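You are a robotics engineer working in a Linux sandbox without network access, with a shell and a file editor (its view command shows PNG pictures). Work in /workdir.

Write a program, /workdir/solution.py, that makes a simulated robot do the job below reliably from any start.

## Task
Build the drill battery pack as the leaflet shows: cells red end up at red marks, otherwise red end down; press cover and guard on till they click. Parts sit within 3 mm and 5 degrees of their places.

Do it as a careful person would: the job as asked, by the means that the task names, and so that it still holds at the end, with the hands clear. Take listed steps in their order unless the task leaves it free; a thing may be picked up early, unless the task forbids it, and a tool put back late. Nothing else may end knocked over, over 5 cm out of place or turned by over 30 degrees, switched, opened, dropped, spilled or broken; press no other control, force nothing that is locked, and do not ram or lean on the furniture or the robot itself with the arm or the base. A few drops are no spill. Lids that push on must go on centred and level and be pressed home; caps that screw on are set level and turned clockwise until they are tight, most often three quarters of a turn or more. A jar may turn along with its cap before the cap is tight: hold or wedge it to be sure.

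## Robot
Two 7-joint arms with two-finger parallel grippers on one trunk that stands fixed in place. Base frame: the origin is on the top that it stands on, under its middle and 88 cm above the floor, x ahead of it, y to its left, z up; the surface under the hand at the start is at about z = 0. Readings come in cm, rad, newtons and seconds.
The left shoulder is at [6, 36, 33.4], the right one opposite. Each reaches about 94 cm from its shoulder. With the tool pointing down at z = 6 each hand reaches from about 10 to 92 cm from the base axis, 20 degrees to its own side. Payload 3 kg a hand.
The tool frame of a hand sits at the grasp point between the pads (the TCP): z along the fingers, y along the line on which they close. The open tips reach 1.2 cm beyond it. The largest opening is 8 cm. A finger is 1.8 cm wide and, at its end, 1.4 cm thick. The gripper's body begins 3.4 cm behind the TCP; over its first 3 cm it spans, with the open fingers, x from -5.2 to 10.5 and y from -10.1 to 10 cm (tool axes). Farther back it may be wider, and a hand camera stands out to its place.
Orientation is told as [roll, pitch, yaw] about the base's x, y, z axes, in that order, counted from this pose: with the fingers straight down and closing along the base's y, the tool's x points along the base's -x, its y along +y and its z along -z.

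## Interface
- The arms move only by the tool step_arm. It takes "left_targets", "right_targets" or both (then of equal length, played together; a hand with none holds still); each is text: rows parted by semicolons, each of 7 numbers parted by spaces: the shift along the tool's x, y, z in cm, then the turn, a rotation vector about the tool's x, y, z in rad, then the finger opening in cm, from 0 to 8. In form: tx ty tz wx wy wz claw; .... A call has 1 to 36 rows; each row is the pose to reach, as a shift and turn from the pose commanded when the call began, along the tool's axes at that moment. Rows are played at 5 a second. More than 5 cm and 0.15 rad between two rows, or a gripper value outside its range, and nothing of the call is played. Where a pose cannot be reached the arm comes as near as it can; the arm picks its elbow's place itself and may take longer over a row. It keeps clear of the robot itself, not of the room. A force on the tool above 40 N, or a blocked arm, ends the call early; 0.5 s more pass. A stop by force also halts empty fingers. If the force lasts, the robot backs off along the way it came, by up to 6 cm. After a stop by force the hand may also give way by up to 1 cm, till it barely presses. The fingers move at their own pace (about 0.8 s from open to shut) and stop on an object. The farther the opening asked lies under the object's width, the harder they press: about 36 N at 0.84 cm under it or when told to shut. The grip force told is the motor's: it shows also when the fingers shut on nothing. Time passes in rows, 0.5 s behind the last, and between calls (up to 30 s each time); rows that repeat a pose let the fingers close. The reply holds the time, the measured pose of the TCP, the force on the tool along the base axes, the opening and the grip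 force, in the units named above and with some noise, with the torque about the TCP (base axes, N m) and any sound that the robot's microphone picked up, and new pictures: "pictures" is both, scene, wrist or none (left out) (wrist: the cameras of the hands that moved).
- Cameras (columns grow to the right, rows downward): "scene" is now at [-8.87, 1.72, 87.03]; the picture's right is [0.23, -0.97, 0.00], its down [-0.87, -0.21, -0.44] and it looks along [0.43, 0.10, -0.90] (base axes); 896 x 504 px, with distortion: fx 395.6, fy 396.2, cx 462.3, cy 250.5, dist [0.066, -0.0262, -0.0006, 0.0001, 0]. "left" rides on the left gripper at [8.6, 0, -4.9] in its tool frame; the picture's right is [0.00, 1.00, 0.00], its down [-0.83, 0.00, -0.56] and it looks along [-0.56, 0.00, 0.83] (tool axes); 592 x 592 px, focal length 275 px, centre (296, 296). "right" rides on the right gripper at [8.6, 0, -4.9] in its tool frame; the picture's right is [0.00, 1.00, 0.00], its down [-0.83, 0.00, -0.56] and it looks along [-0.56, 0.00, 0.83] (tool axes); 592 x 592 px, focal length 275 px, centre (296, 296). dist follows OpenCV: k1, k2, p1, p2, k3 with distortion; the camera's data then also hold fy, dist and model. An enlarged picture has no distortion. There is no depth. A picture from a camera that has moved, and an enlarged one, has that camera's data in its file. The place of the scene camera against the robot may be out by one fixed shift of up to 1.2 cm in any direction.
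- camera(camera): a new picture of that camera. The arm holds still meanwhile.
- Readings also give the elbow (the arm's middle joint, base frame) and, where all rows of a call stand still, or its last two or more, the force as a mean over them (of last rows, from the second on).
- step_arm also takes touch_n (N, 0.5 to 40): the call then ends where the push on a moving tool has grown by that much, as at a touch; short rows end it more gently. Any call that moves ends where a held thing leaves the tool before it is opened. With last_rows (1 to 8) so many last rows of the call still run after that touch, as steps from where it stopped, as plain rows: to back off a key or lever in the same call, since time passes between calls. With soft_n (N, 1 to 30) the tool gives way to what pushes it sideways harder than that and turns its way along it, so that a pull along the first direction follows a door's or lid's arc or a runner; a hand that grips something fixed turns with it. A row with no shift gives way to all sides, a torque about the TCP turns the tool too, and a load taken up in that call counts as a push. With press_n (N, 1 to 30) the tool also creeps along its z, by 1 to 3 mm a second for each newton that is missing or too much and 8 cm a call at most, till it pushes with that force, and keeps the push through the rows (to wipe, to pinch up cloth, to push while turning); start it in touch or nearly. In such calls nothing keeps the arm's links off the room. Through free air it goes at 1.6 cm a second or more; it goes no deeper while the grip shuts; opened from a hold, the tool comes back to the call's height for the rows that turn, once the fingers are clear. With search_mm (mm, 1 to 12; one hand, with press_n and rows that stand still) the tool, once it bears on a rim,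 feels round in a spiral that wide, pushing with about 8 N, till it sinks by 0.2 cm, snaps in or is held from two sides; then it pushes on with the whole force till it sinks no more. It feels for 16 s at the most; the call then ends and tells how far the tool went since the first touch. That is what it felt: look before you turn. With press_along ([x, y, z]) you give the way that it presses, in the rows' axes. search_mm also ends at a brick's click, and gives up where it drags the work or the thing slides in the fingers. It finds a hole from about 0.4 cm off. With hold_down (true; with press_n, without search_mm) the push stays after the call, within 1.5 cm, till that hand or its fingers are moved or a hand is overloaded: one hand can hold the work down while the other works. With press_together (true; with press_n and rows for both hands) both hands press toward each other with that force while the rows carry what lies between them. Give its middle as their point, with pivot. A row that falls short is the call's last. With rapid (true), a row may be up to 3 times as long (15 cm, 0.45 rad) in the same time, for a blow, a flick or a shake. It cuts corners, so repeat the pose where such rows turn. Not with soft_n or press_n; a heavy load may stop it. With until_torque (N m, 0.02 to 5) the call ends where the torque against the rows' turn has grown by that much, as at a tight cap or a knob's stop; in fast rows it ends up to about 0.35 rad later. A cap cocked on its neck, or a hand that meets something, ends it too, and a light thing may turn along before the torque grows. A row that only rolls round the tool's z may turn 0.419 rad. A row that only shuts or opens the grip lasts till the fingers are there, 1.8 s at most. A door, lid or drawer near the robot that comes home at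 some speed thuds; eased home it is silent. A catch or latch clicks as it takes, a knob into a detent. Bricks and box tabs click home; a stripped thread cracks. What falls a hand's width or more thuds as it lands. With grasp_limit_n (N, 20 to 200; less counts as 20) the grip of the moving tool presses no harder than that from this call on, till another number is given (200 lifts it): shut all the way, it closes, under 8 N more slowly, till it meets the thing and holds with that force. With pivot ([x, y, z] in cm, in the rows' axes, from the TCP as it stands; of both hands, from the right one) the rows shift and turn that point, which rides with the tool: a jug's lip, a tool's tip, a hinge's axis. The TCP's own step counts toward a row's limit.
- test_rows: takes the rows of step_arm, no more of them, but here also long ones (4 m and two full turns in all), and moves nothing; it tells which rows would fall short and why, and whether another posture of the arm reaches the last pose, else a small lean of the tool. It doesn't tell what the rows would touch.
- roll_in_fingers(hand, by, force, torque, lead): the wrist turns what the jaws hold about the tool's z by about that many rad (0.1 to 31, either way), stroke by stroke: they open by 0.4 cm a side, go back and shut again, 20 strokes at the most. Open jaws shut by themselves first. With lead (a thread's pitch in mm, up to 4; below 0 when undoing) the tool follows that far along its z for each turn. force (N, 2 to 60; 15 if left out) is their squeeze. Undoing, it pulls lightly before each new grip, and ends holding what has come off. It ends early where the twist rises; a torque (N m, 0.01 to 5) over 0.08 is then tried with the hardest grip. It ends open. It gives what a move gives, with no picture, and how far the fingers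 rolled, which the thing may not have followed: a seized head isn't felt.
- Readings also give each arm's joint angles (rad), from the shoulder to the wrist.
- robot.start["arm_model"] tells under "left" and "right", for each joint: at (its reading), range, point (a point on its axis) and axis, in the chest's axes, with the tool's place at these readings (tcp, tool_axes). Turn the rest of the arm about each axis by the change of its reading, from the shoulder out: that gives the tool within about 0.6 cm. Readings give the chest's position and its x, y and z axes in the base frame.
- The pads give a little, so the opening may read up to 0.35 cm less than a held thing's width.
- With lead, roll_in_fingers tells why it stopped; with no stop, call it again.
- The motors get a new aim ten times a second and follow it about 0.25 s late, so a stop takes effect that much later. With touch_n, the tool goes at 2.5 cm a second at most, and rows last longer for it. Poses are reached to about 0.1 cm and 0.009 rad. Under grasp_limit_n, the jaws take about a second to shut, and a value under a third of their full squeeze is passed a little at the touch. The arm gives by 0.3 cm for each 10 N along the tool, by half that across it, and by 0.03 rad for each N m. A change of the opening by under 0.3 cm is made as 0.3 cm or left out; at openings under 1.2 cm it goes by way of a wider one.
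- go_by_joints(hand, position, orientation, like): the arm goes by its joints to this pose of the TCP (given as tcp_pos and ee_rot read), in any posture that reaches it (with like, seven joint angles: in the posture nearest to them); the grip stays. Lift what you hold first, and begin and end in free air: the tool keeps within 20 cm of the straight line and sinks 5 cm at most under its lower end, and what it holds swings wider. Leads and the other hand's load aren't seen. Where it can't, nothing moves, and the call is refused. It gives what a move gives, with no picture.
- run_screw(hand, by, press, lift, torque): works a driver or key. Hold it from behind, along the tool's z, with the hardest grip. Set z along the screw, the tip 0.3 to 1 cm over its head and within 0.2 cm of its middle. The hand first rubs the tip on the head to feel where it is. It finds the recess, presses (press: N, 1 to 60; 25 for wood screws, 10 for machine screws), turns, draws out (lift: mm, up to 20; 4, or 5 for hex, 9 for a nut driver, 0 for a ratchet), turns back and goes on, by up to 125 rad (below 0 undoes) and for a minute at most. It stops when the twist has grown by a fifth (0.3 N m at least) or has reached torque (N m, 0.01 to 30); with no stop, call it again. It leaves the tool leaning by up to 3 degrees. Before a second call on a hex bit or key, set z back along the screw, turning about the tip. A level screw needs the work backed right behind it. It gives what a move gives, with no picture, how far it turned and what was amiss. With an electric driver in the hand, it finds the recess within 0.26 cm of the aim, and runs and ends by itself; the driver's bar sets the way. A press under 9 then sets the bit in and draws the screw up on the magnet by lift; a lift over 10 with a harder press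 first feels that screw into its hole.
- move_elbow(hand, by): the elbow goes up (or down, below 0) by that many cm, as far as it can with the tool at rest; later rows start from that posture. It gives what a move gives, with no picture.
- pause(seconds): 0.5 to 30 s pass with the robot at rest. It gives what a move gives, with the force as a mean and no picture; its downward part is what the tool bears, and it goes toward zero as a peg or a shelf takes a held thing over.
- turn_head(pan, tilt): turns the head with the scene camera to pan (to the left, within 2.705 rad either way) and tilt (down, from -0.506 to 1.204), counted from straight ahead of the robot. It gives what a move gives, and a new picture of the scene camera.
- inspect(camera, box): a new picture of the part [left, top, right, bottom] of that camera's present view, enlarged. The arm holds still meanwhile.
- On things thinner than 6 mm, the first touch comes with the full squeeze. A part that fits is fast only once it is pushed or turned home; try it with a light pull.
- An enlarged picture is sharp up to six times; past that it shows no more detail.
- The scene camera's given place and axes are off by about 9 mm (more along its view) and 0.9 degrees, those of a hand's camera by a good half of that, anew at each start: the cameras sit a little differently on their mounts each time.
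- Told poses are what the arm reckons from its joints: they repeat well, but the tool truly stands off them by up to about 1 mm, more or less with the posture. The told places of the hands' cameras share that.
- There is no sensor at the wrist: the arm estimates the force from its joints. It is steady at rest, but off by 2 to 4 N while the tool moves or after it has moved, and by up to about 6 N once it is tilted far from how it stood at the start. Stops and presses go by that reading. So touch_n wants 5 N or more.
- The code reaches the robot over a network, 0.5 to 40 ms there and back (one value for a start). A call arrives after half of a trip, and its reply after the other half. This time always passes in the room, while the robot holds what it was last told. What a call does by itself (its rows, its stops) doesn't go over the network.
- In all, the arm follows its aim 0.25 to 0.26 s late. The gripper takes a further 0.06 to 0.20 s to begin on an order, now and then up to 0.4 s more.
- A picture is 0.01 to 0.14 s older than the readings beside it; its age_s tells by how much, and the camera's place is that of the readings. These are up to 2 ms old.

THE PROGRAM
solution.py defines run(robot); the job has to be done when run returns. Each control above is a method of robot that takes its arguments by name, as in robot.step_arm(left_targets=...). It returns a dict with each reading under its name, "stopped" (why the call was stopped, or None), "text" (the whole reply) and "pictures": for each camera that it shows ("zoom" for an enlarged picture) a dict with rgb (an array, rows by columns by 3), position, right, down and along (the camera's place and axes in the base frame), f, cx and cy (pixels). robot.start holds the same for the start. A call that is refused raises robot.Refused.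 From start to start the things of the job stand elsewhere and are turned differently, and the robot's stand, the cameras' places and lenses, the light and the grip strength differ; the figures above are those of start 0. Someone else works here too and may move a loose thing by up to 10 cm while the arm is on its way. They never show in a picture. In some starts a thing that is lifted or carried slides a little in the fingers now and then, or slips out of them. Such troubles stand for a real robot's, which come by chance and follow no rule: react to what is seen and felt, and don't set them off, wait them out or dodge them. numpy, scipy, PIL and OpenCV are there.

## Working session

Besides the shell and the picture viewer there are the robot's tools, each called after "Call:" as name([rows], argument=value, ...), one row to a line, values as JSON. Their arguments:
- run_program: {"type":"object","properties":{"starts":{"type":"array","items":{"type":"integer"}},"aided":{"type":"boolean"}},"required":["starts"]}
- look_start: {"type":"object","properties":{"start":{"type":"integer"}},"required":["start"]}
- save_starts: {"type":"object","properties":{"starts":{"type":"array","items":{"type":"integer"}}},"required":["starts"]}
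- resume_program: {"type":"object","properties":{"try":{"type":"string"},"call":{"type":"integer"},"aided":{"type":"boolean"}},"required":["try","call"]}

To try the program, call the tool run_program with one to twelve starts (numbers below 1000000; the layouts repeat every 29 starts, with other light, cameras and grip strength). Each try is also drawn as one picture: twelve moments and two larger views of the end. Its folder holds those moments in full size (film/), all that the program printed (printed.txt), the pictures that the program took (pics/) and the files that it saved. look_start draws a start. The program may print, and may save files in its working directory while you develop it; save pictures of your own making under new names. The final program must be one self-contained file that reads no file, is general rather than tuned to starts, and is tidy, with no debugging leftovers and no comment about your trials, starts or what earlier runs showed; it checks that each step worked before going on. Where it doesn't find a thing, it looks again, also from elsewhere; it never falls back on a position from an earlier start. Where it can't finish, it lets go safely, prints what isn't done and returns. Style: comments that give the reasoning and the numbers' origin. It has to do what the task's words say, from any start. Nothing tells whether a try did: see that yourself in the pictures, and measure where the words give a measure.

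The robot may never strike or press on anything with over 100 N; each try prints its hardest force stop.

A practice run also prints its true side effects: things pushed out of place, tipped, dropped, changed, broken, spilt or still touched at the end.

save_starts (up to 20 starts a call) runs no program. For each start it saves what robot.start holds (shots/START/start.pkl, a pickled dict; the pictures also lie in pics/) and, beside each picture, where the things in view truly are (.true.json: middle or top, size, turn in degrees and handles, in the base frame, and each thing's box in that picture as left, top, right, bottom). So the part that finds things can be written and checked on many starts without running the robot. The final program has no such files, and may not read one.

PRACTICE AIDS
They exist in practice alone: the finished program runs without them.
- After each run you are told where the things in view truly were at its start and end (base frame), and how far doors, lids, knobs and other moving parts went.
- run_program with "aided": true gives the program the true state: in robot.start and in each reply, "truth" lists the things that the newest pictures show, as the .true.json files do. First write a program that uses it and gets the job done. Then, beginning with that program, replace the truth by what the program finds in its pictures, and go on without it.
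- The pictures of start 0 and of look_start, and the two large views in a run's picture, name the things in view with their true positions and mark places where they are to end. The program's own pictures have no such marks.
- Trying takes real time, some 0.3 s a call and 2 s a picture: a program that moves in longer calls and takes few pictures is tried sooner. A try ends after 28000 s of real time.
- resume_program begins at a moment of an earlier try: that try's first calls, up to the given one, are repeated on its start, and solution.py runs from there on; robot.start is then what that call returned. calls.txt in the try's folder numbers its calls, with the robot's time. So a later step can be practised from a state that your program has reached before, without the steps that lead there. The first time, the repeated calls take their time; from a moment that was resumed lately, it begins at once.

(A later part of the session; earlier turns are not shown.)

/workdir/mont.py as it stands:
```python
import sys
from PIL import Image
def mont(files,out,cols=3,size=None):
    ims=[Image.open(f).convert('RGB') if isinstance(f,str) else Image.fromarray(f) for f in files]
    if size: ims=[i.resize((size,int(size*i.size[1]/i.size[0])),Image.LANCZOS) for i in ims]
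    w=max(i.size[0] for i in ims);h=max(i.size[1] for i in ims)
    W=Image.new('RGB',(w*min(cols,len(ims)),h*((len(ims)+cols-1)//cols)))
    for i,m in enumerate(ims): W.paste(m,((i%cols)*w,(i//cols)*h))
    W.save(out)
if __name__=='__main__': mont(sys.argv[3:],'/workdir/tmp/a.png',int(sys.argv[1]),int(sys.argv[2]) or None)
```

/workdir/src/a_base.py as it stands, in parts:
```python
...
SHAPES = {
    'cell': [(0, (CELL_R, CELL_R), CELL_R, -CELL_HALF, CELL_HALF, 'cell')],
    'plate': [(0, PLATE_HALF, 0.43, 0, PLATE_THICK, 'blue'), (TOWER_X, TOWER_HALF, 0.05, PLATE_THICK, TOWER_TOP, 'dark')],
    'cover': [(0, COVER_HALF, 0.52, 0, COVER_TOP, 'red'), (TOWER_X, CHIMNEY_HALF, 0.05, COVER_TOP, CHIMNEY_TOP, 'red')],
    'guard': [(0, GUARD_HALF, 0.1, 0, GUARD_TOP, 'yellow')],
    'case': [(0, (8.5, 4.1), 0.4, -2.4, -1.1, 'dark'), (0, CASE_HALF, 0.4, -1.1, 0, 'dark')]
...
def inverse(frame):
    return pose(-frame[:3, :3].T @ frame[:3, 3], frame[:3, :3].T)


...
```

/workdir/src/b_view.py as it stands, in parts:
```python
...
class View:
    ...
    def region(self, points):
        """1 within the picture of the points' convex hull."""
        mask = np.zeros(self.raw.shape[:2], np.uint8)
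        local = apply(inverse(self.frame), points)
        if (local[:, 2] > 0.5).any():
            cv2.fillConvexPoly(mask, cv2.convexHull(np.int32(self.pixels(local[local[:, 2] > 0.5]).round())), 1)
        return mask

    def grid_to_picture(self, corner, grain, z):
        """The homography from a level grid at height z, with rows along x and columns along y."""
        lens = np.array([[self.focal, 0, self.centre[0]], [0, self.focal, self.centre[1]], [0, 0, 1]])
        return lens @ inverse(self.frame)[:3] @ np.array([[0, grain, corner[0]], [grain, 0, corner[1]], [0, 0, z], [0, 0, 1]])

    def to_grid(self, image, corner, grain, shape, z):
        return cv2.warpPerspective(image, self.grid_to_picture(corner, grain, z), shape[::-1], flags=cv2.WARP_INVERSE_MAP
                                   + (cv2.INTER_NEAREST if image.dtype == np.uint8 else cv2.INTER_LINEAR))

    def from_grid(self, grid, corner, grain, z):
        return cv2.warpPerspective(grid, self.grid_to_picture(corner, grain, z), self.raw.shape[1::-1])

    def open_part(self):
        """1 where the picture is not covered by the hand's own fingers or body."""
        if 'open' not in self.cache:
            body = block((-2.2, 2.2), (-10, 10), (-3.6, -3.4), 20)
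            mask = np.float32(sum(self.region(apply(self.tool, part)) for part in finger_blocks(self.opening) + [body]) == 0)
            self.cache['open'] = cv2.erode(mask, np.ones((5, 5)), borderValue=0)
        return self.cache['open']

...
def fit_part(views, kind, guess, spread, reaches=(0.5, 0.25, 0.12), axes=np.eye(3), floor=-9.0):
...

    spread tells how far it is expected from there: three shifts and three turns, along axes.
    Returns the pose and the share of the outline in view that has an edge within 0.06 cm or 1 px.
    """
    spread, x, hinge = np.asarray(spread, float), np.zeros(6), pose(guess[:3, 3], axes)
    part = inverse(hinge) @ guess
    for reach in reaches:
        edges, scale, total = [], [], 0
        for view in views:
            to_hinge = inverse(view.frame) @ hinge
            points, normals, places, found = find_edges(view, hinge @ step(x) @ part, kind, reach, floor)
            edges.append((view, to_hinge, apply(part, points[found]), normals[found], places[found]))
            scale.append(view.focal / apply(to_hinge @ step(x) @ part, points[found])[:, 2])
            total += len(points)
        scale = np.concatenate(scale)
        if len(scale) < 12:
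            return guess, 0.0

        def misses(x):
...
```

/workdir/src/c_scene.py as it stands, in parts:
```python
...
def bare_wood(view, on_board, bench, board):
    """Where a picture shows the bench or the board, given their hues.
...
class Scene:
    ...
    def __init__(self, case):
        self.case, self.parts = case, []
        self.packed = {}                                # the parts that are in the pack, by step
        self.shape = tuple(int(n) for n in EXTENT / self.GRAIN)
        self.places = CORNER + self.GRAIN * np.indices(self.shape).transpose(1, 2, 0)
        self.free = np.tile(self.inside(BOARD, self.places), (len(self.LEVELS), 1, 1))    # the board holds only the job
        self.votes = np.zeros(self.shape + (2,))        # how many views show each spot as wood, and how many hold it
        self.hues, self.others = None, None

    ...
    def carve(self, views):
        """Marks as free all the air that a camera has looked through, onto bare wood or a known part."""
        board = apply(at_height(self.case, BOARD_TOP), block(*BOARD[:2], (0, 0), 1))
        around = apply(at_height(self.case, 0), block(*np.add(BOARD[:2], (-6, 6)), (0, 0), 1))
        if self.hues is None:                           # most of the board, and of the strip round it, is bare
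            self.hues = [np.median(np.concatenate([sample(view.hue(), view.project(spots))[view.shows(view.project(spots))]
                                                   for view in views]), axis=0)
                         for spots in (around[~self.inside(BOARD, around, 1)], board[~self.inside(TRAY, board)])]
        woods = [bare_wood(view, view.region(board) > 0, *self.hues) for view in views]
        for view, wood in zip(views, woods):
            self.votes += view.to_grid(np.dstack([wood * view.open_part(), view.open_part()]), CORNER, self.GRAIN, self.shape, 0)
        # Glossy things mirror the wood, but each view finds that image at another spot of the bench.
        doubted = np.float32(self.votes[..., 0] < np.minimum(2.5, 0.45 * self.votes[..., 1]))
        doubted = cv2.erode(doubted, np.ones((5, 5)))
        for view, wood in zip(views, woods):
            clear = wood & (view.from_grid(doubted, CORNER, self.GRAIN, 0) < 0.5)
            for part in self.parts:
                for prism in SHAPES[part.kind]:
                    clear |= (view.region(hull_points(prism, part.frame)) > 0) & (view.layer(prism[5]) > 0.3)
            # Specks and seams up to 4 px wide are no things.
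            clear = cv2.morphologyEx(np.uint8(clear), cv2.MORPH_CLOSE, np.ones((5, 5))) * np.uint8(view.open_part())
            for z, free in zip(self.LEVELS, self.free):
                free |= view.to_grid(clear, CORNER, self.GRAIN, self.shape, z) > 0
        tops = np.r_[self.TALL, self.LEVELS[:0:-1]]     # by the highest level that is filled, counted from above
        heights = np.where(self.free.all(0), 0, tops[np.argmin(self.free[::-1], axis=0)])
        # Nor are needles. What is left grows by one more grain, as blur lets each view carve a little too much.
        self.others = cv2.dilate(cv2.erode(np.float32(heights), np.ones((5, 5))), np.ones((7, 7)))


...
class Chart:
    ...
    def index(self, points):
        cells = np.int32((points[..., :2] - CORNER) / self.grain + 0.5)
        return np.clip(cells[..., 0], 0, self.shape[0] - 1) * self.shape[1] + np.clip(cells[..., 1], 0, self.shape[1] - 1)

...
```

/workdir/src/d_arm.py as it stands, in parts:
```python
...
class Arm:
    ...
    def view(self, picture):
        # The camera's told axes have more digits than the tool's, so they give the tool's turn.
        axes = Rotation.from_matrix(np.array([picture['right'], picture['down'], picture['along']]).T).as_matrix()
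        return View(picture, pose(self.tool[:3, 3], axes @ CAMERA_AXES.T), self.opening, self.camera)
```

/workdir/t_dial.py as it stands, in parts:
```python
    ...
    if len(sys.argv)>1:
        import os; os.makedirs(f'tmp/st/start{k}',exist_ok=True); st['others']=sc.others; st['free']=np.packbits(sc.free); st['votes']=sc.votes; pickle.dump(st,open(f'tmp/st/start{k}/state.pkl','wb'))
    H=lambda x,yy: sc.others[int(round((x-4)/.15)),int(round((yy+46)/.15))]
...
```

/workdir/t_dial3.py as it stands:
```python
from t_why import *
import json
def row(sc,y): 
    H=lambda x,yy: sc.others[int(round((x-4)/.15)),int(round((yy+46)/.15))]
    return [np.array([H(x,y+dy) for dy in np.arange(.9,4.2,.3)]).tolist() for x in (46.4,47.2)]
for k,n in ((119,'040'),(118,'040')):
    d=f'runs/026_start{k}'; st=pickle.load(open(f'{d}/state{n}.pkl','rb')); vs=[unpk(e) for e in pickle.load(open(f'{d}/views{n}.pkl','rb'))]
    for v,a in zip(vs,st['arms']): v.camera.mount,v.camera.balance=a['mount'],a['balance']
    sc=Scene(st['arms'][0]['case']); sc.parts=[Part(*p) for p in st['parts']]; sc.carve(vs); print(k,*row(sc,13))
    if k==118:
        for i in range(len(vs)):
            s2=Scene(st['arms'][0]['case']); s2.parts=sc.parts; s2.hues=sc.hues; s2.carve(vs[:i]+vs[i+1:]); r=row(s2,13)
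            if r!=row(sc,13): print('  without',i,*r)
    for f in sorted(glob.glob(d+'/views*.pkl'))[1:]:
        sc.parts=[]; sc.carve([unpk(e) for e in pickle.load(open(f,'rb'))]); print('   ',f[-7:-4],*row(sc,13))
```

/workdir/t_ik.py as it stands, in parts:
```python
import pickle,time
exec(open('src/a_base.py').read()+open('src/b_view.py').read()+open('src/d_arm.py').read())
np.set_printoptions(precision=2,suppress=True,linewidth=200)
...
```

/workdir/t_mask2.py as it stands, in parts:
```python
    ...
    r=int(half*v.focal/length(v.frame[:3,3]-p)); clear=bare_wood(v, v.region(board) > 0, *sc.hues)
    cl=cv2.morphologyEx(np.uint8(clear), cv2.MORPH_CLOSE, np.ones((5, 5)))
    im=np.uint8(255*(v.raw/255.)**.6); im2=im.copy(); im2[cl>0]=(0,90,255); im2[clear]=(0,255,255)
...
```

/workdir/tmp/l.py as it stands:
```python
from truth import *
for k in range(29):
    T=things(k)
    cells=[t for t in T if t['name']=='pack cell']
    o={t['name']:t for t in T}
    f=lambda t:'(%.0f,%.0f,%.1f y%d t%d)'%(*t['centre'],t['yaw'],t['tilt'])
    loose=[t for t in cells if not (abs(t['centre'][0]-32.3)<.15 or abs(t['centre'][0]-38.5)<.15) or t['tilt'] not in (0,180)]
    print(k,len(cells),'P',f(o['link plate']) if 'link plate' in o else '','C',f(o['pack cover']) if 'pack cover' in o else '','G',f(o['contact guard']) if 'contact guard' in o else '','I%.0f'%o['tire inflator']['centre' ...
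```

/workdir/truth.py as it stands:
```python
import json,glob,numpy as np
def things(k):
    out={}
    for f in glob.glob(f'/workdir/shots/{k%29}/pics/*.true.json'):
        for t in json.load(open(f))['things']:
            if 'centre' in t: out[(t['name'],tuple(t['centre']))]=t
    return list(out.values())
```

```bash
cd /workdir && python - <<'E'
import re
p='src/c_scene.py'; s=open(p).read()
s=s.replace("        self.votes = np.zeros(self.shape + (2,))        # how many views show each spot as wood, and how many hold it\n","")
a=s.index("        woods = [bare_wood"); b=s.index("            for part in self.parts:\n                for prism in SHAPES[part.kind]:\n                    clear")
s=s[:a]+"        for view in views:\n            clear = bare_wood(view, view.region(board) > 0, *self.hues)\n"+s[b:]
s=s.replace("""            # Specks and seams up to 4 px wide are no things.
            clear = cv2.morphologyEx(np.uint8(clear), cv2.MORPH_CLOSE, np.ones((5, 5))) * np.uint8(view.open_part())
""","""            # The majority decides: specks and seams are no things, and blurred edges are no wood.
            clear = cv2.medianBlur(np.uint8(clear), 5) * np.uint8(view.open_part())
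""")
open(p,'w').write(s)
p='src/b_view.py'; s=open(p).read()
a=s.index("    def grid_to_picture"); b=s.index("    def open_part")
s=s[:a]+'''    def to_grid(self, image, corner, grain, shape, z):
        """The picture laid onto a level grid at height z, with rows along x and columns along y."""
        lens = np.array([[self.focal, 0, self.centre[0]], [0, self.focal, self.centre[1]], [0, 0, 1]])
        grid = np.array([[0, grain, corner[0]], [grain, 0, corner[1]], [0, 0, z], [0, 0, 1]])
        mode = cv2.INTER_NEAREST if image.dtype == np.uint8 else cv2.INTER_LINEAR
        return cv2.warpPerspective(image, lens @ inverse(self.frame)[:3] @ grid, shape[::-1], flags=cv2.WARP_INVERSE_MAP + mode)

'''+s[b:]
open(p,'w').write(s)
E
sed -i "s/ st\['votes'\]=sc.votes;//" t_dial.py; sed -i 's/if k==118:/if 0:/' t_dial3.py; python t_dial3.py; python t_dial.py save
```

```text
119 [0.0, 6.75, 7.25, 7.5, 7.75, 7.75, 7.75, 7.5, 7.25, 7.25, 6.75, 0.0] [0.0, 6.75, 7.25, 7.75, 7.75, 7.75, 7.75, 7.75, 7.5, 7.25, 6.75, 0.0]
    249 [0.0, 6.75, 7.25, 7.5, 7.75, 7.75, 7.75, 7.5, 7.25, 7.25, 6.75, 0.0] [0.0, 6.75, 7.25, 7.75, 7.75, 7.75, 7.75, 7.75, 7.5, 7.25, 6.75, 0.0]
    269 [0.0, 6.75, 7.25, 7.5, 7.75, 7.75, 7.75, 7.5, 7.25, 7.25, 0.0, 0.0] [0.0, 6.75, 7.25, 7.75, 7.75, 7.75, 7.75, 7.75, 7.5, 7.0, 6.75, 0.0]
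    279 [0.0, 6.75, 7.25, 7.5, 7.75, 7.75, 7.75, 7.5, 7.25, 7.25, 0.0, 0.0] [0.0, 6.75, 7.25, 7.75, 7.75, 7.75, 7.75, 7.75, 7.5, 7.0, 6.75, 0.0]
    299 [0.0, 6.75, 7.25, 7.5, 7.5, 7.5, 7.25, 7.0, 6.5, 0.0, 0.0, 0.0] [0.0, 6.75, 7.25, 7.5, 7.5, 7.5, 7.25, 7.0, 6.5, 0.0, 0.0, 0.0]
    309 [0.0, 6.75, 7.25, 7.5, 7.5, 7.5, 7.25, 7.0, 6.5, 0.0, 0.0, 0.0] [0.0, 6.75, 7.25, 7.5, 7.5, 7.5, 7.25, 7.0, 6.5, 0.0, 0.0, 0.0]
    321 [0.0, 6.75, 7.25, 7.25, 7.25, 7.25, 7.25, 7.0, 0.0, 0.0, 0.0, 0.0] [0.0, 6.75, 7.25, 7.25, 7.25, 7.25, 7.25, 7.0, 0.0, 0.0, 0.0, 0.0]
    331 [0.0, 6.75, 7.25, 7.25, 7.25, 7.25, 7.25, 7.0, 0.0, 0.0, 0.0, 0.0] [0.0, 6.75, 7.25, 7.25, 7.25, 7.25, 7.25, 7.0, 0.0, 0.0, 0.0, 0.0]
    343 [0.0, 6.75, 7.25, 7.25, 7.25, 7.25, 7.25, 7.0, 0.0, 0.0, 0.0, 0.0] [0.0, 6.75, 7.25, 7.25, 7.25, 7.25, 7.25, 7.0, 0.0, 0.0, 0.0, 0.0]
    353 [0.0, 6.75, 7.25, 7.25, 7.25, 7.25, 7.25, 7.0, 0.0, 0.0, 0.0, 0.0] [0.0, 6.75, 7.25, 7.25, 7.25, 7.25, 7.25, 7.0, 0.0, 0.0, 0.0, 0.0]
118 [0.0, 6.5, 7.0, 7.5, 7.75, 7.75, 7.75, 7.75, 7.5, 7.25, 7.0, 0.0] [0.0, 6.75, 7.25, 7.5, 7.75, 7.75, 7.75, 7.75, 7.5, 7.25, 7.0, 0.0]
    104 [0.0, 6.5, 7.0, 7.5, 7.75, 7.75, 7.75, 7.75, 7.5, 7.25, 6.75, 0.0] [0.0, 6.75, 7.25, 7.5, 7.75, 7.75, 7.75, 7.75, 7.5, 7.25, 7.0, 0.0]
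    279 [0.0, 6.5, 7.0, 7.5, 7.75, 7.75, 7.75, 7.75, 7.5, 7.25, 6.75, 0.0] [0.0, 6.75, 7.25, 7.5, 7.75, 7.75, 7.75, 7.75, 7.5, 7.25, 7.0, 0.0]
    289 [0.0, 0.0, 7.0, 7.5, 7.75, 7.75, 7.75, 7.75, 7.5, 7.25, 6.75, 0.0] [0.0, 6.75, 7.25, 7.5, 7.75, 7.75, 7.75, 7.75, 7.5, 7.25, 7.0, 0.0]
    304 [0.0, 0.0, 7.0, 7.5, 7.75, 7.75, 7.75, 7.75, 7.5, 7.25, 0.0, 0.0] [0.0, 6.75, 7.25, 7.5, 7.75, 7.75, 7.75, 7.75, 7.5, 7.25, 0.0, 0.0]
    314 [0.0, 0.0, 7.0, 7.5, 7.75, 7.75, 7.75, 7.75, 7.5, 7.25, 0.0, 0.0] [0.0, 6.75, 7.25, 7.5, 7.75, 7.75, 7.75, 7.75, 7.5, 7.25, 0.0, 0.0]
    338 [0.0, 0.0, 7.0, 7.5, 7.75, 7.75, 7.75, 7.75, 7.5, 7.25, 0.0, 0.0] [0.0, 6.75, 7.25, 7.5, 7.75, 7.75, 7.75, 7.75, 7.5, 7.25, 0.0, 0.0]
    348 [0.0, 0.0, 0.0, 7.5, 7.75, 7.75, 7.75, 7.75, 7.5, 7.25, 0.0, 0.0] [0.0, 6.75, 7.25, 7.5, 7.75, 7.75, 7.75, 7.75, 7.5, 7.25, 0.0, 0.0]
0 0 dial front 46.3 y 1.2..3.7 top 8.5 | body front [48.1, 48.1, 48.1, 48.3] area 1233
2 2 dial front 46.2 y 0.9..4.0 top 8.8 | body front [48.1, 48.1, 48.1, 48.1] area 1184
32 3 dial front 46.2 y 1.0..3.7 top 8.5 | body front [47.7, 48.0, 48.1, 48.1] area 1247
37 8 dial front 46.2 y 1.0..3.7 top 8.8 | body front [48.3, 48.3, 48.1, 48.3] area 1170
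38 9 dial front 46.3 y 1.2..3.6 top 8.5 | body front [48.3, 48.3, 48.3, 48.3] area 1153
39 10 dial front 46.2 y 1.0..4.0 top 8.5 | body front [47.5, 47.5, 48.0, 48.1] area 1245
40 11 dial front 46.0 y 1.0..3.9 top 8.5 | body front [48.0, 48.1, 48.1, 48.1] area 1158
42 13 dial front 46.2 y 1.2..3.9 top 8.5 | body front [47.8, 47.8, 48.1, 48.1] area 1247
48 19 dial front 46.0 y 1.0..3.6 top 8.2 | body front [48.3, 48.3, 48.1, 48.3] area 1255
55 26 dial front 46.2 y 1.0..3.9 top 8.5 | body front [47.8, 48.1, 48.1, 48.1] area 1328
30 1 dial front 46.2 y 1.2..3.9 top 8.5 | body front [47.8, 48.0, 48.1, 48.1] area 1205
34 5 dial front 46.0 y 1.2..3.7 top 8.5 | body front [48.1, 48.3, 48.3, 48.1] area 1249
35 6 dial front 46.0 y 1.0..4.0 top 8.8 | body front [47.5, 47.4, 47.8, 48.1] area 1319
36 7 dial front 46.0 y 1.0..3.8 top 8.8 | body front [47.8, 48.0, 48.1, 48.1] area 1297
43 14 dial front 46.0 y 1.2..3.7 top 8.8 | body front [48.1, 48.1, 48.1, 48.3] area 1182
49 20 dial front 46.2 y 0.9..3.9 top 8.8 | body front [47.8, 48.0, 48.1, 48.1] area 1214
51 22 dial front 46.2 y 1.3..3.9 top 8.8 | body front [48.1, 48.1, 48.3, 48.1] area 1211
52 23 dial front 46.2 y 1.0..3.9 top 8.8 | body front [47.8, 48.1, 48.1, 48.1] area 1241
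56 27 dial front 46.2 y 1.2..3.9 top 8.0 | body front [47.8, 48.0, 48.1, 48.1] area 1235
57 28 dial front 46.2 y 1.0..3.6 top 8.5 | body front [48.1, 48.3, 48.3, 48.3] area 1171
60 2 dial front 46.2 y 1.0..3.9 top 8.0 | body front [48.1, 48.1, 48.1, 48.3] area 1171
84 26 dial front 46.0 y 1.0..3.9 top 7.8 | body front [47.7, 48.0, 48.0, 48.1] area 1321
113 26 dial front 46.2 y 1.0..3.7 top 7.8 | body front [47.8, 48.1, 48.3, 48.3] area 1318
89 2 dial front 46.0 y 1.0..4.0 top 8.0 | body front [47.8, 48.1, 48.1, 48.3] area 1199
118 2 dial front 46.2 y 1.2..4.0 top 7.8 | body front [48.1, 48.1, 48.0, 48.3] area 1145
119 3 dial front 46.0 y 1.2..3.9 top 7.8 | body front [48.1, 48.1, 48.1, 48.1] area 1249
124 8 dial front 46.2 y 1.0..3.7 top 7.8 | body front [48.0, 48.3, 48.1, 48.3] area 1258
136 20 dial front 46.0 y 1.0..3.9 top 7.5 | body front [48.1, 48.3, 48.3, 48.1] area 1177
```

```bash
cd /workdir && sed -i 's/cl=cv2.morphologyEx(np.uint8(clear), cv2.MORPH_CLOSE, np.ones((5, 5)))/cl=cv2.medianBlur(np.uint8(clear),5); clear=clear\&(cl>0)/' t_mask2.py && python t_mask2.py runs/026_start119 299 040; grep -v '^  #' runs/026_start119/log.txt | tail -60 | cut -c1-220
```

```text
 route 3.6 cell [32.2 44.8  3.1] [ 0. -0.  1.] r c0.8 tilt0.45 yaw-120 gap 1.4 -> r c2.0 tilt0.45 yaw90
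  go_by_joints REFUSED it found no way there; nothing moved right [32.2 44.8 16. ] [-0.    0.45 -2.09] [ 1.3  1.   0.   1.1 -0.2  0.6 -2.8]
  go_by_joints REFUSED it found no way there; nothing moved right [32.2 44.8 22. ] [-0.    0.45 -2.09] [ 1.3  0.9 -0.   1.1 -0.1  0.7 -2.8]
  go_by_joints REFUSED it found no way there; nothing moved right [32.2 44.8 30. ] [-0.    0.45 -2.09] [ 1.3  0.8  0.   1.  -0.1  0.8 -2.8]
  go_by_joints REFUSED it found no way there; nothing moved right [32.2 44.8 22. ] [-0.    0.45 -2.09] [ 1.3  0.9 -0.   1.1 -0.1  0.7 -2.8]
  go_by_joints REFUSED it found no way there; nothing moved right [32.2 44.8 30. ] [-0.    0.45 -2.09] [ 1.3  0.8  0.   1.  -0.1  0.8 -2.8]
 TROUBLE the right hand has no clear way
STEP (2, -1) after call 179 cpu 23
 route 4.4 cell [32.2 44.8  3.1] [ 0. -0.  1.] r c1.7 tilt0.45 yaw-90 gap 1.4 -> r c1.9 tilt0.45 yaw90
  refit 0.78 [ 0.042 -0.004  0.003] [-0.    -0.     0.004]
  go_by_joints REFUSED it found no way there; nothing moved right [25.7  7.8 16. ] [-0.    0.45  1.57] [ 1.3  0.3 -0.1  2.1 -0.1  1.2 -0.3]
  go_by_joints REFUSED it found no way there; nothing moved right [25.7  7.8 22. ] [-0.    0.45  1.57] [ 1.2  0.2 -0.   2.1 -0.2  1.3 -0.3]
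  go_by_joints REFUSED it found no way there; nothing moved right [25.7  7.8 30. ] [-0.    0.45  1.57] [ 1.5  0.1 -0.3  2.  -0.1  1.5 -0.3]
  held 0.98 (2) [ 0.076  0.002 -0.074] [-0.005 -0.003 -0.003]
  lowered 0.12 [ 0.127 -0.031 -0.07  -0.002 -0.001 -0.   ]
  cells [0.0, 0.94, 0.95, 0.0, 0.95, 0.0, 0.0, 0.94, 0.0, 0.94, 0.95, 0.0, 0.95, 0.0, 0.0, 0.94, 0.0, 0.94, 0.82, 0.0] 0
STEP plate after call 198 cpu 25
 route 2.7 plate [ 22.7 -16.3   0.9] [0. 0. 1.] l c0.6 tilt0.00 yaw178 gap 1.4 -> l c2.1 tilt0.00 yaw-0
  refit 0.78 [ 0.066 -0.005 -0.016] [-0.     0.001  0.004]
  held 0.84 (2) [ 0.025 -0.032  0.026] [-0.003  0.    -0.007]
  lowered -0.02 [-0.03  -0.03   0.02  -0.003  0.    -0.003]
  confirm 0.87 (1) [ 0.101  0.052 -0.079]
STEP cover after call 215 cpu 27
 route 1.4 cover [37.9 -6.   0.9] [-0. -0.  1.] r c0.8 tilt0.00 yaw173 gap 1.4 -> r c0.6 tilt0.00 yaw-0
  refit 0.86 [-0.052 -0.019 -0.019] [ 0.001  0.001 -0.001]
  held 0.95 (2) [ 0.033  0.012 -0.012] [-0.005 -0.003 -0.001]
  lowered 0.01 [-0.054 -0.018 -0.011 -0.003  0.     0.001]
  pushed None part z -1.11 [-0.16, 0.14, 0.02]
  pushed None part z -1.21 [-0.17, 0.27, -0.01]
  pushed None part z -1.20 [-0.01, 0.09, -0.04]
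  press_home True
STEP guard after call 233 cpu 28
 route 11.0 guard [44.3 13.8  0.6] [0.27 0.02 0.96] r c3.2 tilt0.35 yaw3 gap 8 -> r c0.3 tilt0.35 yaw-0
  refit 0.91 [-0.026 -0.007  0.017] [-0.011 -0.011 -0.017]
 TROUBLE the right hand touched something on its way to the guard
 found True [('gu', 44.3, 13.8, 0.97)]
STEP guard after call 249 cpu 34
 route 11.1 guard [44.3 13.8  0.6] [0.26 0.   0.97] l c3.2 tilt0.35 yaw2 gap 8 -> l c0.4 tilt0.35 yaw-0
  refit 0.88 [ 0.045 -0.005 -0.044] [-0.002 -0.     0.003]
 TROUBLE the left hand touched something on its way to the guard
 found True [('gu', 44.3, 13.8, 0.97)]
 found True [('gu', 44.3, 13.8, 0.96)]
STEP guard after call 279 cpu 45
 route 11.7 guard [44.3 13.8  0.6] [0.26 0.02 0.96] r c1.9 tilt0.45 yaw-20 gap 8 -> r c0.6 tilt0.45 yaw-0
  refit 0.89 [-0.01   0.004  0.001] [-0.008 -0.008 -0.007]
 ASIDE
 TROUBLE the guard slipped out of the right hand
 found True [('gu', 63.2, 19.0, 0.87)]
 found False []
STEP guard after call 309 cpu 62
 TROUBLE there is no guard to be seen
 found False []
 found False []
STEP guard after call 331 cpu 82
 TROUBLE there is no guard to be seen
 found False []
 found False []
STEP guard after call 353 cpu 100
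 TROUBLE there is no guard to be seen
END cpu 100
```

View /workdir/tmp/a.png

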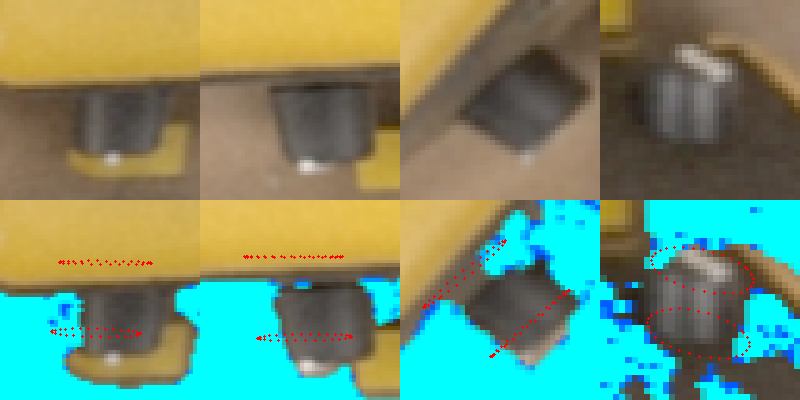

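```bash
cd /workdir && grep -v '^  #' runs/026_start136/log.txt | cut -c1-200 | tail -40; grep -n 'route 9\|route.*46' runs/026_start136/log.txt | head; echo; grep -v '^  #' runs/026_start124/log.txt | cut -c1-200 | tail -42
```

```text
STEP (-2, -1) after call 114 cpu 19
 route 3.8 cell [32.2 44.8  3. ] [ 0. -0.  1.] r c2.1 tilt0.45 yaw-90 gap 1.4 -> r c0.9 tilt0.45 yaw-180
  refit 0.81 [-0.047  0.014  0.01 ] [-0.     0.001  0.002]
  go_by_joints REFUSED it found no way there; nothing moved right [25.7 18.3 30. ] [-0.    0.45 -3.14] [ 1.4  0.1 -0.1  2.1 -0.6  0.9 -1.5]
  held 0.97 (2) [ 0.215 -0.015 -0.086] [ 0.003 -0.004  0.002]
  lowered 0.16 [ 0.098 -0.04  -0.129  0.002 -0.002 -0.002]
STEP (-1, -1) after call 127 cpu 22
 route 1.2 cell [32.2 39.5  3. ] [-0. -0. -1.] r c0.1 tilt0.25 yaw-135 gap 1.4 -> r c0.8 tilt0.25 yaw-90
  go_by_joints REFUSED it found no way there; nothing moved right [32.2 39.5 16. ] [-0.    0.25 -2.36] [ 1.2  0.9  0.   1.2 -0.2  0.8 -2.6]
  go_by_joints REFUSED it found no way there; nothing moved right [32.2 39.5 22. ] [-0.    0.25 -2.36] [ 1.3  0.8 -0.   1.2 -0.1  0.9 -2.6]
  refit 0.94 [-0.002  0.051  0.007] [-0.    -0.001  0.003]
  go_by_joints REFUSED it found no way there; nothing moved right [25.7 15.6 16. ] [-0.    0.25 -1.57] [ 0.5  0.3  0.7  2.4 -0.2  0.3 -3.4]
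  held 0.91 (2) [ 0.181 -0.015 -0.165] [-0.001 -0.011 -0.   ]
  lowered 0.16 [ 0.109 -0.004 -0.137 -0.    -0.001  0.004]
STEP (0, -1) after call 143 cpu 23
 route 2.8 cell [37.2 49.   2.2] [ 0. -0.  1.] l c0.6 tilt0.00 yaw-15 gap 1.4 -> l c2.2 tilt0.00 yaw90
  refit 0.97 [-0.014  0.09   0.011] [-0.002  0.     0.01 ]
  held 0.89 (2) [ 0.026 -0.007 -0.036] [-0.001 -0.008 -0.   ]
  lowered 0.01 [-0.058 -0.001 -0.011 -0.001 -0.003  0.004]
STEP (1, -1) after call 158 cpu 23
 route 8.1 cell [46.2 40.9  1.1] [ 1.    0.02 -0.  ] l c1.8 tilt0.00 yaw158 gap 2.6 -> r c0.8 tilt0.00 yaw-90
  refit 0.99 [0.061 0.069 0.014] [-0.007 -0.    -0.   ]
 TROUBLE the left hand has no clear way
 TROUBLE the left hand has no clear way
 TROUBLE the left hand has no clear way
 TROUBLE the left hand has no clear way
 TROUBLE the left hand has no clear way
 TROUBLE the hands cannot meet
 ASIDE
 TROUBLE the left hand has no room to set the cell down
 ASIDE
 TROUBLE the left hand has no room to set the cell down
 ASIDE
 TROUBLE the left hand has no room to set the cell down
 ASIDE
 TROUBLE the left hand has no room to set the cell down
 ASIDE
 TROUBLE the left hand has no room to set the cell down
  lowered 0.30 [ 0.067  0.042 -0.3    0.004 -0.002 -0.   ]
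END cpu 26
213: route 8.1 cell [46.2 40.9  1.1] [ 1.    0.02 -0.  ] l c1.8 tilt0.00 yaw158 gap 2.6 -> r c0.8 tilt0.00 yaw-90

  lowered 0.11 [ 0.069 -0.022 -0.108  0.001 -0.    -0.001]
STEP (1, 1) after call 79 cpu 16
 route 0.6 cell [32.3 24.2  3.1] [-0. -0.  1.] r c0.3 tilt0.00 yaw121 gap 1.4 -> r c0.3 tilt0.00 yaw-90
  refit 0.88 [-0.031  0.024  0.01 ] [0.    0.001 0.008]
  held 0.98 (2) [ 0.129 -0.029 -0.066] [-0.004 -0.007  0.   ]
  lowered 1.94 [ 0.046 -0.049 -1.936 -0.002  0.002  0.005]
  pushed None part z 0.24 [-0.09, 0.37, 0.03]
STEP (2, 1) after call 93 cpu 17
 route 1.0 cell [38.5 29.4  3.1] [-0.  0. -1.] r c0.1 tilt0.00 yaw91 gap 1.4 -> r c0.9 tilt0.00 yaw90
  refit 0.93 [0.014 0.05  0.006] [ 0.001 -0.     0.009]
  held 0.99 (2) [ 0.213 -0.039 -0.082] [ 0.001 -0.011 -0.   ]
  lowered 0.10 [ 0.024 -0.031 -0.104  0.001 -0.002  0.002]
STEP (-2, -1) after call 106 cpu 17
 route 0.6 cell [28.5 26.4  3.1] [-0. -0.  1.] r c0.1 tilt0.00 yaw105 gap 1.4 -> r c0.5 tilt0.00 yaw0
  go_by_joints REFUSED it found no way there; nothing moved right [28.5 26.4 16. ] [-0.   -0.    1.83] [ 1.2  0.5 -0.   1.8  0.   0.8 -0.6]
  refit 0.00 [0. 0. 0.] [0. 0. 0.]
 TROUBLE the cell is not where it was
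  cells [0.0, 0.0, 0.74, 0.0, 0.0, 0.0, 0.0, 0.94, 0.0, 0.0, 0.95, 0.0, 0.0, 0.0, 0.0, 0.94, 0.0, 0.0, 0.93, 0.0] 0
 found False [('co', 37.5, -14.2, 1.0), ('pl', 22.2, -16.4, 1.0), ('gu', 27.8, -3.6, 1.0), ('ce', 46.6, 36.7, 0.0), ('ce', 24.0, 31.7, 1.0), ('ce', 38.9, 44.2, 1.0), ('ce', 32.3, 34.6, -1.0)]
 found True [('co', 37.5, -14.2, 1.0), ('pl', 22.3, -16.4, 1.0), ('gu', 27.8, -3.5, 0.98), ('ce', 38.9, 44.2, 1.0), ('ce', 24.0, 31.7, 1.0), ('ce', 46.6, 36.7, -0.0), ('ce', 28.9, 46.5, 0.0), ('ce', 3
STEP (-2, -1) after call 134 cpu 24
 route 0.8 cell [24.  31.7  3.1] [ 0. -0.  1.] r c0.4 tilt0.00 yaw44 gap 1.4 -> r c0.4 tilt0.00 yaw0
  go_by_joints REFUSED it found no way there; nothing moved right [24.  31.7 16. ] [ 0.   -0.    0.77] [ 1.2  0.7  0.1  1.6 -0.1  0.9  0.6]
  go_by_joints REFUSED it found no way there; nothing moved right [24.  31.7 22. ] [ 0.   -0.    0.77] [ 1.3  0.6  0.   1.5 -0.   1.   0.6]
  go_by_joints REFUSED it found no way there; nothing moved right [24.  31.7 30. ] [ 0.   -0.    0.77] [ 1.3  0.5  0.   1.4 -0.   1.2  0.6]
 TROUBLE the right hand did not get above the cell
STEP (-2, -1) after call 139 cpu 25
 route 0.9 cell [24.  31.7  3.1] [ 0. -0.  1.] r c0.5 tilt0.00 yaw134 gap 1.4 -> r c0.4 tilt0.00 yaw0
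  go_by_joints REFUSED it found no way there; nothing moved right [24.  31.7 30. ] [-0.   -0.    2.34] [ 1.2  0.5  0.1  1.4 -0.   1.2 -1. ]
 TROUBLE the right hand did not get above the cell
STEP (-2, -1) after call 142 cpu 25
 route 0.8 cell [24.  31.7  3.1] [ 0. -0.  1.] r c0.4 tilt0.00 yaw164 gap 1.4 -> r c0.4 tilt0.00 yaw-180
  go_by_joints REFUSED it found no way there; nothing moved right [24.  31.7 16. ] [-0.   -0.    2.87] [ 1.3  0.7  0.1  1.6 -0.   0.9 -1.5]
  go_by_joints REFUSED it found no way there; nothing moved right [24.  31.7 22. ] [-0.   -0.    2.87] [ 1.3  0.6  0.1  1.5 -0.   1.  -1.5]
 TROUBLE the right hand did not get above the cell
STEP (-2, -1) after call 144 cpu 25
 route 0.8 cell [24.  31.7  3.1] [ 0. -0.  1.] r c0.4 tilt0.00 yaw-166 gap 1.4 -> r c0.4 tilt0.00 yaw-180
 TROUBLE the right hand did not get above the cell
STEP (-2, -1) after call 147 cpu 25
 route 0.8 cell [24.  31.7  3.1] [ 0. -0.  1.] r c0.4 tilt0.00 yaw-136 gap 1.4 -> r c0.4 tilt0.00 yaw-180
 TROUBLE the right hand did not get above the cell
END cpu 26
```

```bash
cd /workdir && grep -v '^  #' runs/026_start118/log.txt | cut -c1-200 | tail -50; python tmp/l.py
```

```text
 route 5.2 cell [30.7 32.9  2.4] [-0.96 -0.27  0.01] r c0.7 tilt0.16 yaw16 gap 1.4 -> l c1.9 tilt0.00 yaw-90
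  go_by_joints REFUSED it found no way there; nothing moved right [29.4 32.6 16. ] [-0.08 -0.14  0.28] [ 1.3  0.7  0.   1.4 -0.2  1.   1.1]
  go_by_joints REFUSED it found no way there; nothing moved right [29.4 32.6 22. ] [-0.08 -0.14  0.28] [ 1.3  0.7 -0.   1.4 -0.2  1.1  1.1]
 TROUBLE the right hand did not get above the cell
STEP (1, -1) after call 206 cpu 32
 route 8.1 cell [30.7 32.9  2.4] [-0.96 -0.27  0.01] r c0.6 tilt0.14 yaw-7 gap 2.6 -> l c1.9 tilt0.00 yaw-90
 TROUBLE the right hand was stopped on its way up
STEP (1, -1) after call 207 cpu 35
 route 8.9 cell [30.7 32.9  2.4] [-0.96 -0.27  0.01] r c1.7 tilt0.44 yaw13 gap 1.4 -> l c1.9 tilt0.00 yaw-90
 TROUBLE the right hand was stopped on its way up
STEP (1, -1) after call 208 cpu 40
 route 9.2 cell [30.7 32.9  2.4] [-0.96 -0.27  0.01] r c0.6 tilt0.01 yaw38 gap 2.6 -> l c1.9 tilt0.00 yaw-90
  refit 0.93 [-0.052 -0.089  0.018] [-0.008  0.001  0.   ]
  held 0.96 (2) [-0.408 -0.053 -0.261] [-0.001 -0.014 -0.005]
  held 0.97 (2) [0.061 0.061 0.125] [-0.004  0.002 -0.   ]
  lowered 0.18 [-0.012  0.019 -0.178 -0.002  0.004  0.   ]
STEP (2, -1) after call 231 cpu 48
 route 11.7 cell [46.  14.9  1.1] [ 1.   -0.03  0.  ] l c3.8 tilt0.36 yaw-2 gap 8 -> r c1.1 tilt0.00 yaw-90
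  refit 0.62 [-0.07   0.145  0.012] [-0.025 -0.001  0.   ]
  held 0.92 (2) [-0.307 -0.068  0.115] [-0.001 -0.009 -0.004]
  held 0.95 (2) [-0.048 -0.007  0.137] [-0.004 -0.004 -0.001]
  lowered 0.11 [ 0.027 -0.012 -0.108  0.001  0.003  0.003]
  cells [0.0, 0.94, 0.69, 0.0, 0.71, 0.0, 0.0, 0.94, 0.0, 0.94, 0.74, 0.0, 0.67, 0.0, 0.0, 0.94, 0.0, 0.94, 0.67, 0.0] 0
STEP plate after call 259 cpu 50
 route 2.2 plate [22.2 -9.1  0.8] [0. 0. 1.] r c2.2 tilt0.00 yaw-74 gap 1.4 -> r c0.0 tilt0.00 yaw0
  refit 0.88 [-0.137 -0.05   0.038] [0.003 0.004 0.002]
 TROUBLE there is no room to take the plate this way
  cells [0.0, 0.94, 0.53, 0.0, 0.6, 0.0, 0.0, 0.94, 0.0, 0.94, 0.69, 0.0, 0.65, 0.0, 0.08, 0.94, 0.0, 0.94, 0.63, 0.0] 0
 TROUBLE a cell is not in its pocket as marked
  cells [0.0, 0.94, 0.54, 0.0, 0.6, 0.0, 0.0, 0.94, 0.0, 0.94, 0.7, 0.0, 0.64, 0.0, 0.07, 0.94, 0.0, 0.94, 0.65, 0.0] 0
 found False [('co', 37.3, -9.3, 1.0), ('pl', 22.1, -9.2, 1.0), ('gu', 23.9, 41.3, 1.0)]
 found False [('co', 37.3, -9.3, 1.0), ('pl', 22.1, -9.2, 1.0), ('gu', 23.8, 41.3, 1.0)]
STEP (-2, 1) after call 289 cpu 60
 TROUBLE there is no cell to be seen
  cells [0.0, 0.94, 0.61, 0.0, 0.68, 0.0, 0.0, 0.94, 0.0, 0.94, 0.73, 0.0, 0.69, 0.0, 0.01, 0.94, 0.0, 0.94, 0.66, 0.0] 0
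 found True [('co', 37.3, -9.3, 1.0), ('pl', 22.1, -9.2, 1.0), ('gu', 23.8, 41.4, 1.0)]
 found True [('co', 37.3, -9.3, 1.0), ('pl', 22.1, -9.2, 1.0), ('gu', 23.8, 41.4, 1.0)]
  cells [0.0, 0.94, 0.65, 0.0, 0.7, 0.0, 0.0, 0.94, 0.0, 0.94, 0.77, 0.0, 0.71, 0.0, 0.0, 0.94, 0.0, 0.94, 0.67, 0.0] 0
STEP plate after call 318 cpu 68
 route 2.2 plate [22.1 -9.2  0.8] [0. 0. 1.] r c2.1 tilt0.00 yaw16 gap 1.4 -> r c0.1 tilt0.00 yaw90
  refit 0.93 [ 0.066 -0.027  0.023] [-0.     0.002  0.003]
 TROUBLE there is no room to take the plate this way
  cells [0.0, 0.94, 0.52, 0.0, 0.61, 0.0, 0.0, 0.94, 0.0, 0.94, 0.7, 0.0, 0.66, 0.0, 0.01, 0.94, 0.0, 0.94, 0.65, 0.0] 0
 TROUBLE a cell is not in its pocket as marked
  cells [0.0, 0.94, 0.48, 0.0, 0.53, 0.0, 0.0, 0.94, 0.0, 0.94, 0.64, 0.0, 0.57, 0.0, 0.12, 0.94, 0.0, 0.94, 0.63, 0.0] 0
 found False [('co', 37.3, -9.3, 1.0), ('pl', 22.1, -9.2, 1.0), ('gu', 23.9, 41.3, 1.0)]
 found False [('co', 37.3, -9.3, 1.0), ('pl', 22.1, -9.2, 1.0), ('gu', 23.9, 41.4, 1.0)]
STEP (-2, 1) after call 348 cpu 81
 TROUBLE there is no cell to be seen
END cpu 81
0 10 P (18,-5,3.0 y-19 t5) C (40,-9,4.5 y-94 t0) G (42,5,1.7 y141 t0) I10 (32,51,1.1 y177 t90) (47,39,1.1 y91 t90) (43,17,3.1 y23 t0)
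1 10 P (21,-15,3.2 y59 t0) C (39,-18,4.5 y-95 t0) G (21,29,1.7 y-88 t0) I5 (44,44,2.2 y-126 t0) (43,37,3.1 y66 t0) (41,16,3.1 y-123 t0)
2 10 P (22,-9,3.2 y-164 t0) C (37,-9,4.5 y-90 t0) G (24,41,1.7 y108 t0)  (29,45,3.1 y-98 t0) (47,46,1.1 y90 t90) (43,38,3.1 y-40 t0) (46,15,1.1 y89 t90)
3 10 P (23,-16,3.2 y88 t0) C (38,-6,4.5 y83 t0) G (44,14,1.3 y-65 t15)  (36,20,3.1 y-80 t0)
4 10 P (22,-11,3.2 y17 t0) C (37,-9,4.5 y-90 t0) G (35,18,1.7 y53 t0)  (29,35,3.1 y-135 t0) (29,28,3.1 y154 t0) (44,37,2.2 y171 t0) (37,13,3.1 y-93 t0)
5 10 P (23,-11,3.2 y-169 t0) C (37,-9,4.5 y-90 t0) G (45,45,1.2 y-77 t21) I10 (28,44,3.1 y72 t0) (43,40,3.1 y-98 t0) (41,17,3.1 y-155 t0)
6 10 P (20,-7,3.1 y87 t13) C (40,-11,4.5 y88 t0) G (43,21,1.7 y87 t0)  (29,46,3.1 y121 t0) (42,46,3.1 y-89 t0) (38,17,3.1 y5 t0)
7 10 P (20,-15,3.1 y158 t6) C (39,-18,4.5 y92 t0) G (24,17,1.7 y2 t0)  (46,20,1.1 y93 t90)
8 10 P (22,-16,3.2 y140 t0) C (37,-14,4.5 y-90 t0) G (28,-4,1.7 y-178 t0)  (29,46,1.1 y1 t90) (28,26,3.1 y23 t0) (39,44,2.2 y-10 t0) (47,37,1.1 y-90 t90) (37,13,3.1 y35 t0)
9 10 P (20,-11,3.2 y-122 t8) C (37,-9,4.5 y-90 t0) G (44,39,1.3 y-91 t27) I10 (38,52,1.1 y176 t90) (35,19,3.1 y-26 t0)
10 10 P (24,-12,3.2 y10 t0) C (40,-22,4.5 y96 t0) G (42,-8,1.7 y-86 t0)  (31,42,1.1 y-1 t90) (29,23,3.1 y93 t0) (29,18,3.1 y67 t0) (42,36,3.1 y53 t0) (42,31,3.1 y-115 t0) (46,14,1.1 y90 t90)
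11 10 P (24,-12,3.2 y-107 t0) C (37,-13,4.5 y98 t0) G (36,1,1.7 y-9 t0)  (34,47,1.1 y-3 t90) (29,30,3.1 y-122 t0) (36,12,3.1 y-56 t0)
12 10 P (20,-7,3.2 y-25 t0) C (37,-9,4.5 y-90 t0) G (36,19,1.7 y-110 t0) I10 (29,34,3.1 y-150 t0) (46,41,1.1 y-90 t90) (42,16,3.1 y-66 t0)
13 10 P (24,-12,3.2 y136 t0) C (37,-9,4.5 y-90 t0) G (43,17,1.7 y-65 t0) I10 (30,51,1.1 y0 t90) (37,52,1.1 y-1 t90) (44,41,2.2 y-47 t0)
14 10 P (19,-11,3.0 y-26 t5) C (37,-9,4.5 y-90 t0) G (20,30,1.6 y32 t24) I10 (29,49,2.2 y60 t0) (29,34,3.1 y131 t0) (36,49,2.2 y-100 t0) (46,42,1.1 y88 t90) (40,18,3.1 y-55 t0)
15 10 P (22,-8,3.2 y114 t0) C (36,-11,4.5 y-87 t0) G (23,28,1.7 y-75 t0)  (29,44,3.1 y1 t0) (46,42,1.1 y-91 t90) (36,14,3.1 y178 t0)
16 10 P (22,-16,3.2 y126 t0) C (37,-9,4.5 y-90 t0) G (23,0,1.7 y170 t0)  (30,49,2.2 y-75 t0) (40,16,3.1 y126 t0)
17 10 P (23,-8,3.2 y167 t0) C (37,-9,4.5 y-90 t0) G (37,6,1.7 y156 t0) I10 (28,46,3.1 y10 t0) (28,34,3.1 y33 t0) (29,30,3.1 y169 t0) (42,44,3.1 y-122 t0) (44,39,2.2 y143 t0) (36,16,3.1 y-68 t0)
18 10 P (24,-13,3.2 y54 t0) C (37,-14,4.5 y-90 t0) G (22,32,1.7 y-159 t0) I5 (29,40,3.1 y-148 t0) (29,28,3.1 y-17 t0) (42,40,3.1 y170 t0) (46,33,1.1 y90 t90) (41,11,3.1 y42 t0)
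19 10 P (22,-12,3.2 y119 t0) C (38,-5,4.5 y93 t0) G (22,37,1.7 y123 t0) I10 (37,52,1.1 y-178 t90) (44,39,2.2 y74 t0) (35,17,3.1 y-108 t0)
20 10 P (22,-10,3.2 y-34 t0) C (37,-9,4.5 y-90 t0) G (44,15,1.3 y-33 t15) I10 (29,36,3.1 y129 t0) (37,49,2.2 y109 t0) (46,41,1.1 y91 t90) (46,24,1.1 y-90 t90)
21 10 P (26,-9,3.2 y-90 t0) C (37,-9,4.5 y-90 t0) G (36,13,1.7 y-75 t0) I10 (29,46,3.1 y-27 t0) (28,26,3.1 y-114 t0) (37,49,2.2 y-168 t0)
22 10 P (24,-4,3.2 y33 t0) C (37,-9,4.5 y-90 t0) G (43,9,1.7 y60 t0)  (36,49,2.2 y142 t0) (35,17,3.1 y157 t0)
23 10 P (20,-11,3.1 y-140 t6) C (39,-6,4.5 y-78 t0) G (41,14,1.7 y110 t0)  (30,49,2.2 y-66 t0) (28,31,3.1 y84 t0) (36,49,2.2 y-134 t0) (44,21,2.2 y-39 t0)
24 10 P (22,-16,3.2 y-167 t0) C (39,-19,4.5 y103 t0) G (36,2,1.7 y140 t0)  (38,39,2.2 y-8 t0) (44,29,2.2 y-170 t0) (43,14,3.1 y-155 t0)
25 10 P (21,-11,3.2 y-132 t7) C (37,-9,4.5 y-90 t0) G (36,9,1.7 y-61 t0) I10 (37,49,2.2 y-85 t0)
26 10 P (22,-7,3.2 y-153 t0) C (37,-17,4.5 y101 t0) G (24,26,1.7 y68 t0) I10 (43,45,3.1 y-131 t0) (44,36,2.2 y-136 t0) (45,15,1.1 y-86 t90)
27 10 P (19,-8,3.0 y-43 t6) C (37,-9,4.5 y-90 t0) G (19,28,1.2 y86 t21) I10 (42,40,3.1 y-135 t0) (40,17,3.1 y3 t0)
28 10 P (19,-11,3.0 y33 t5) C (37,-9,4.5 y-90 t0) G (20,31,1.5 y29 t23) I10 (40,21,3.1 y-53 t0)
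```

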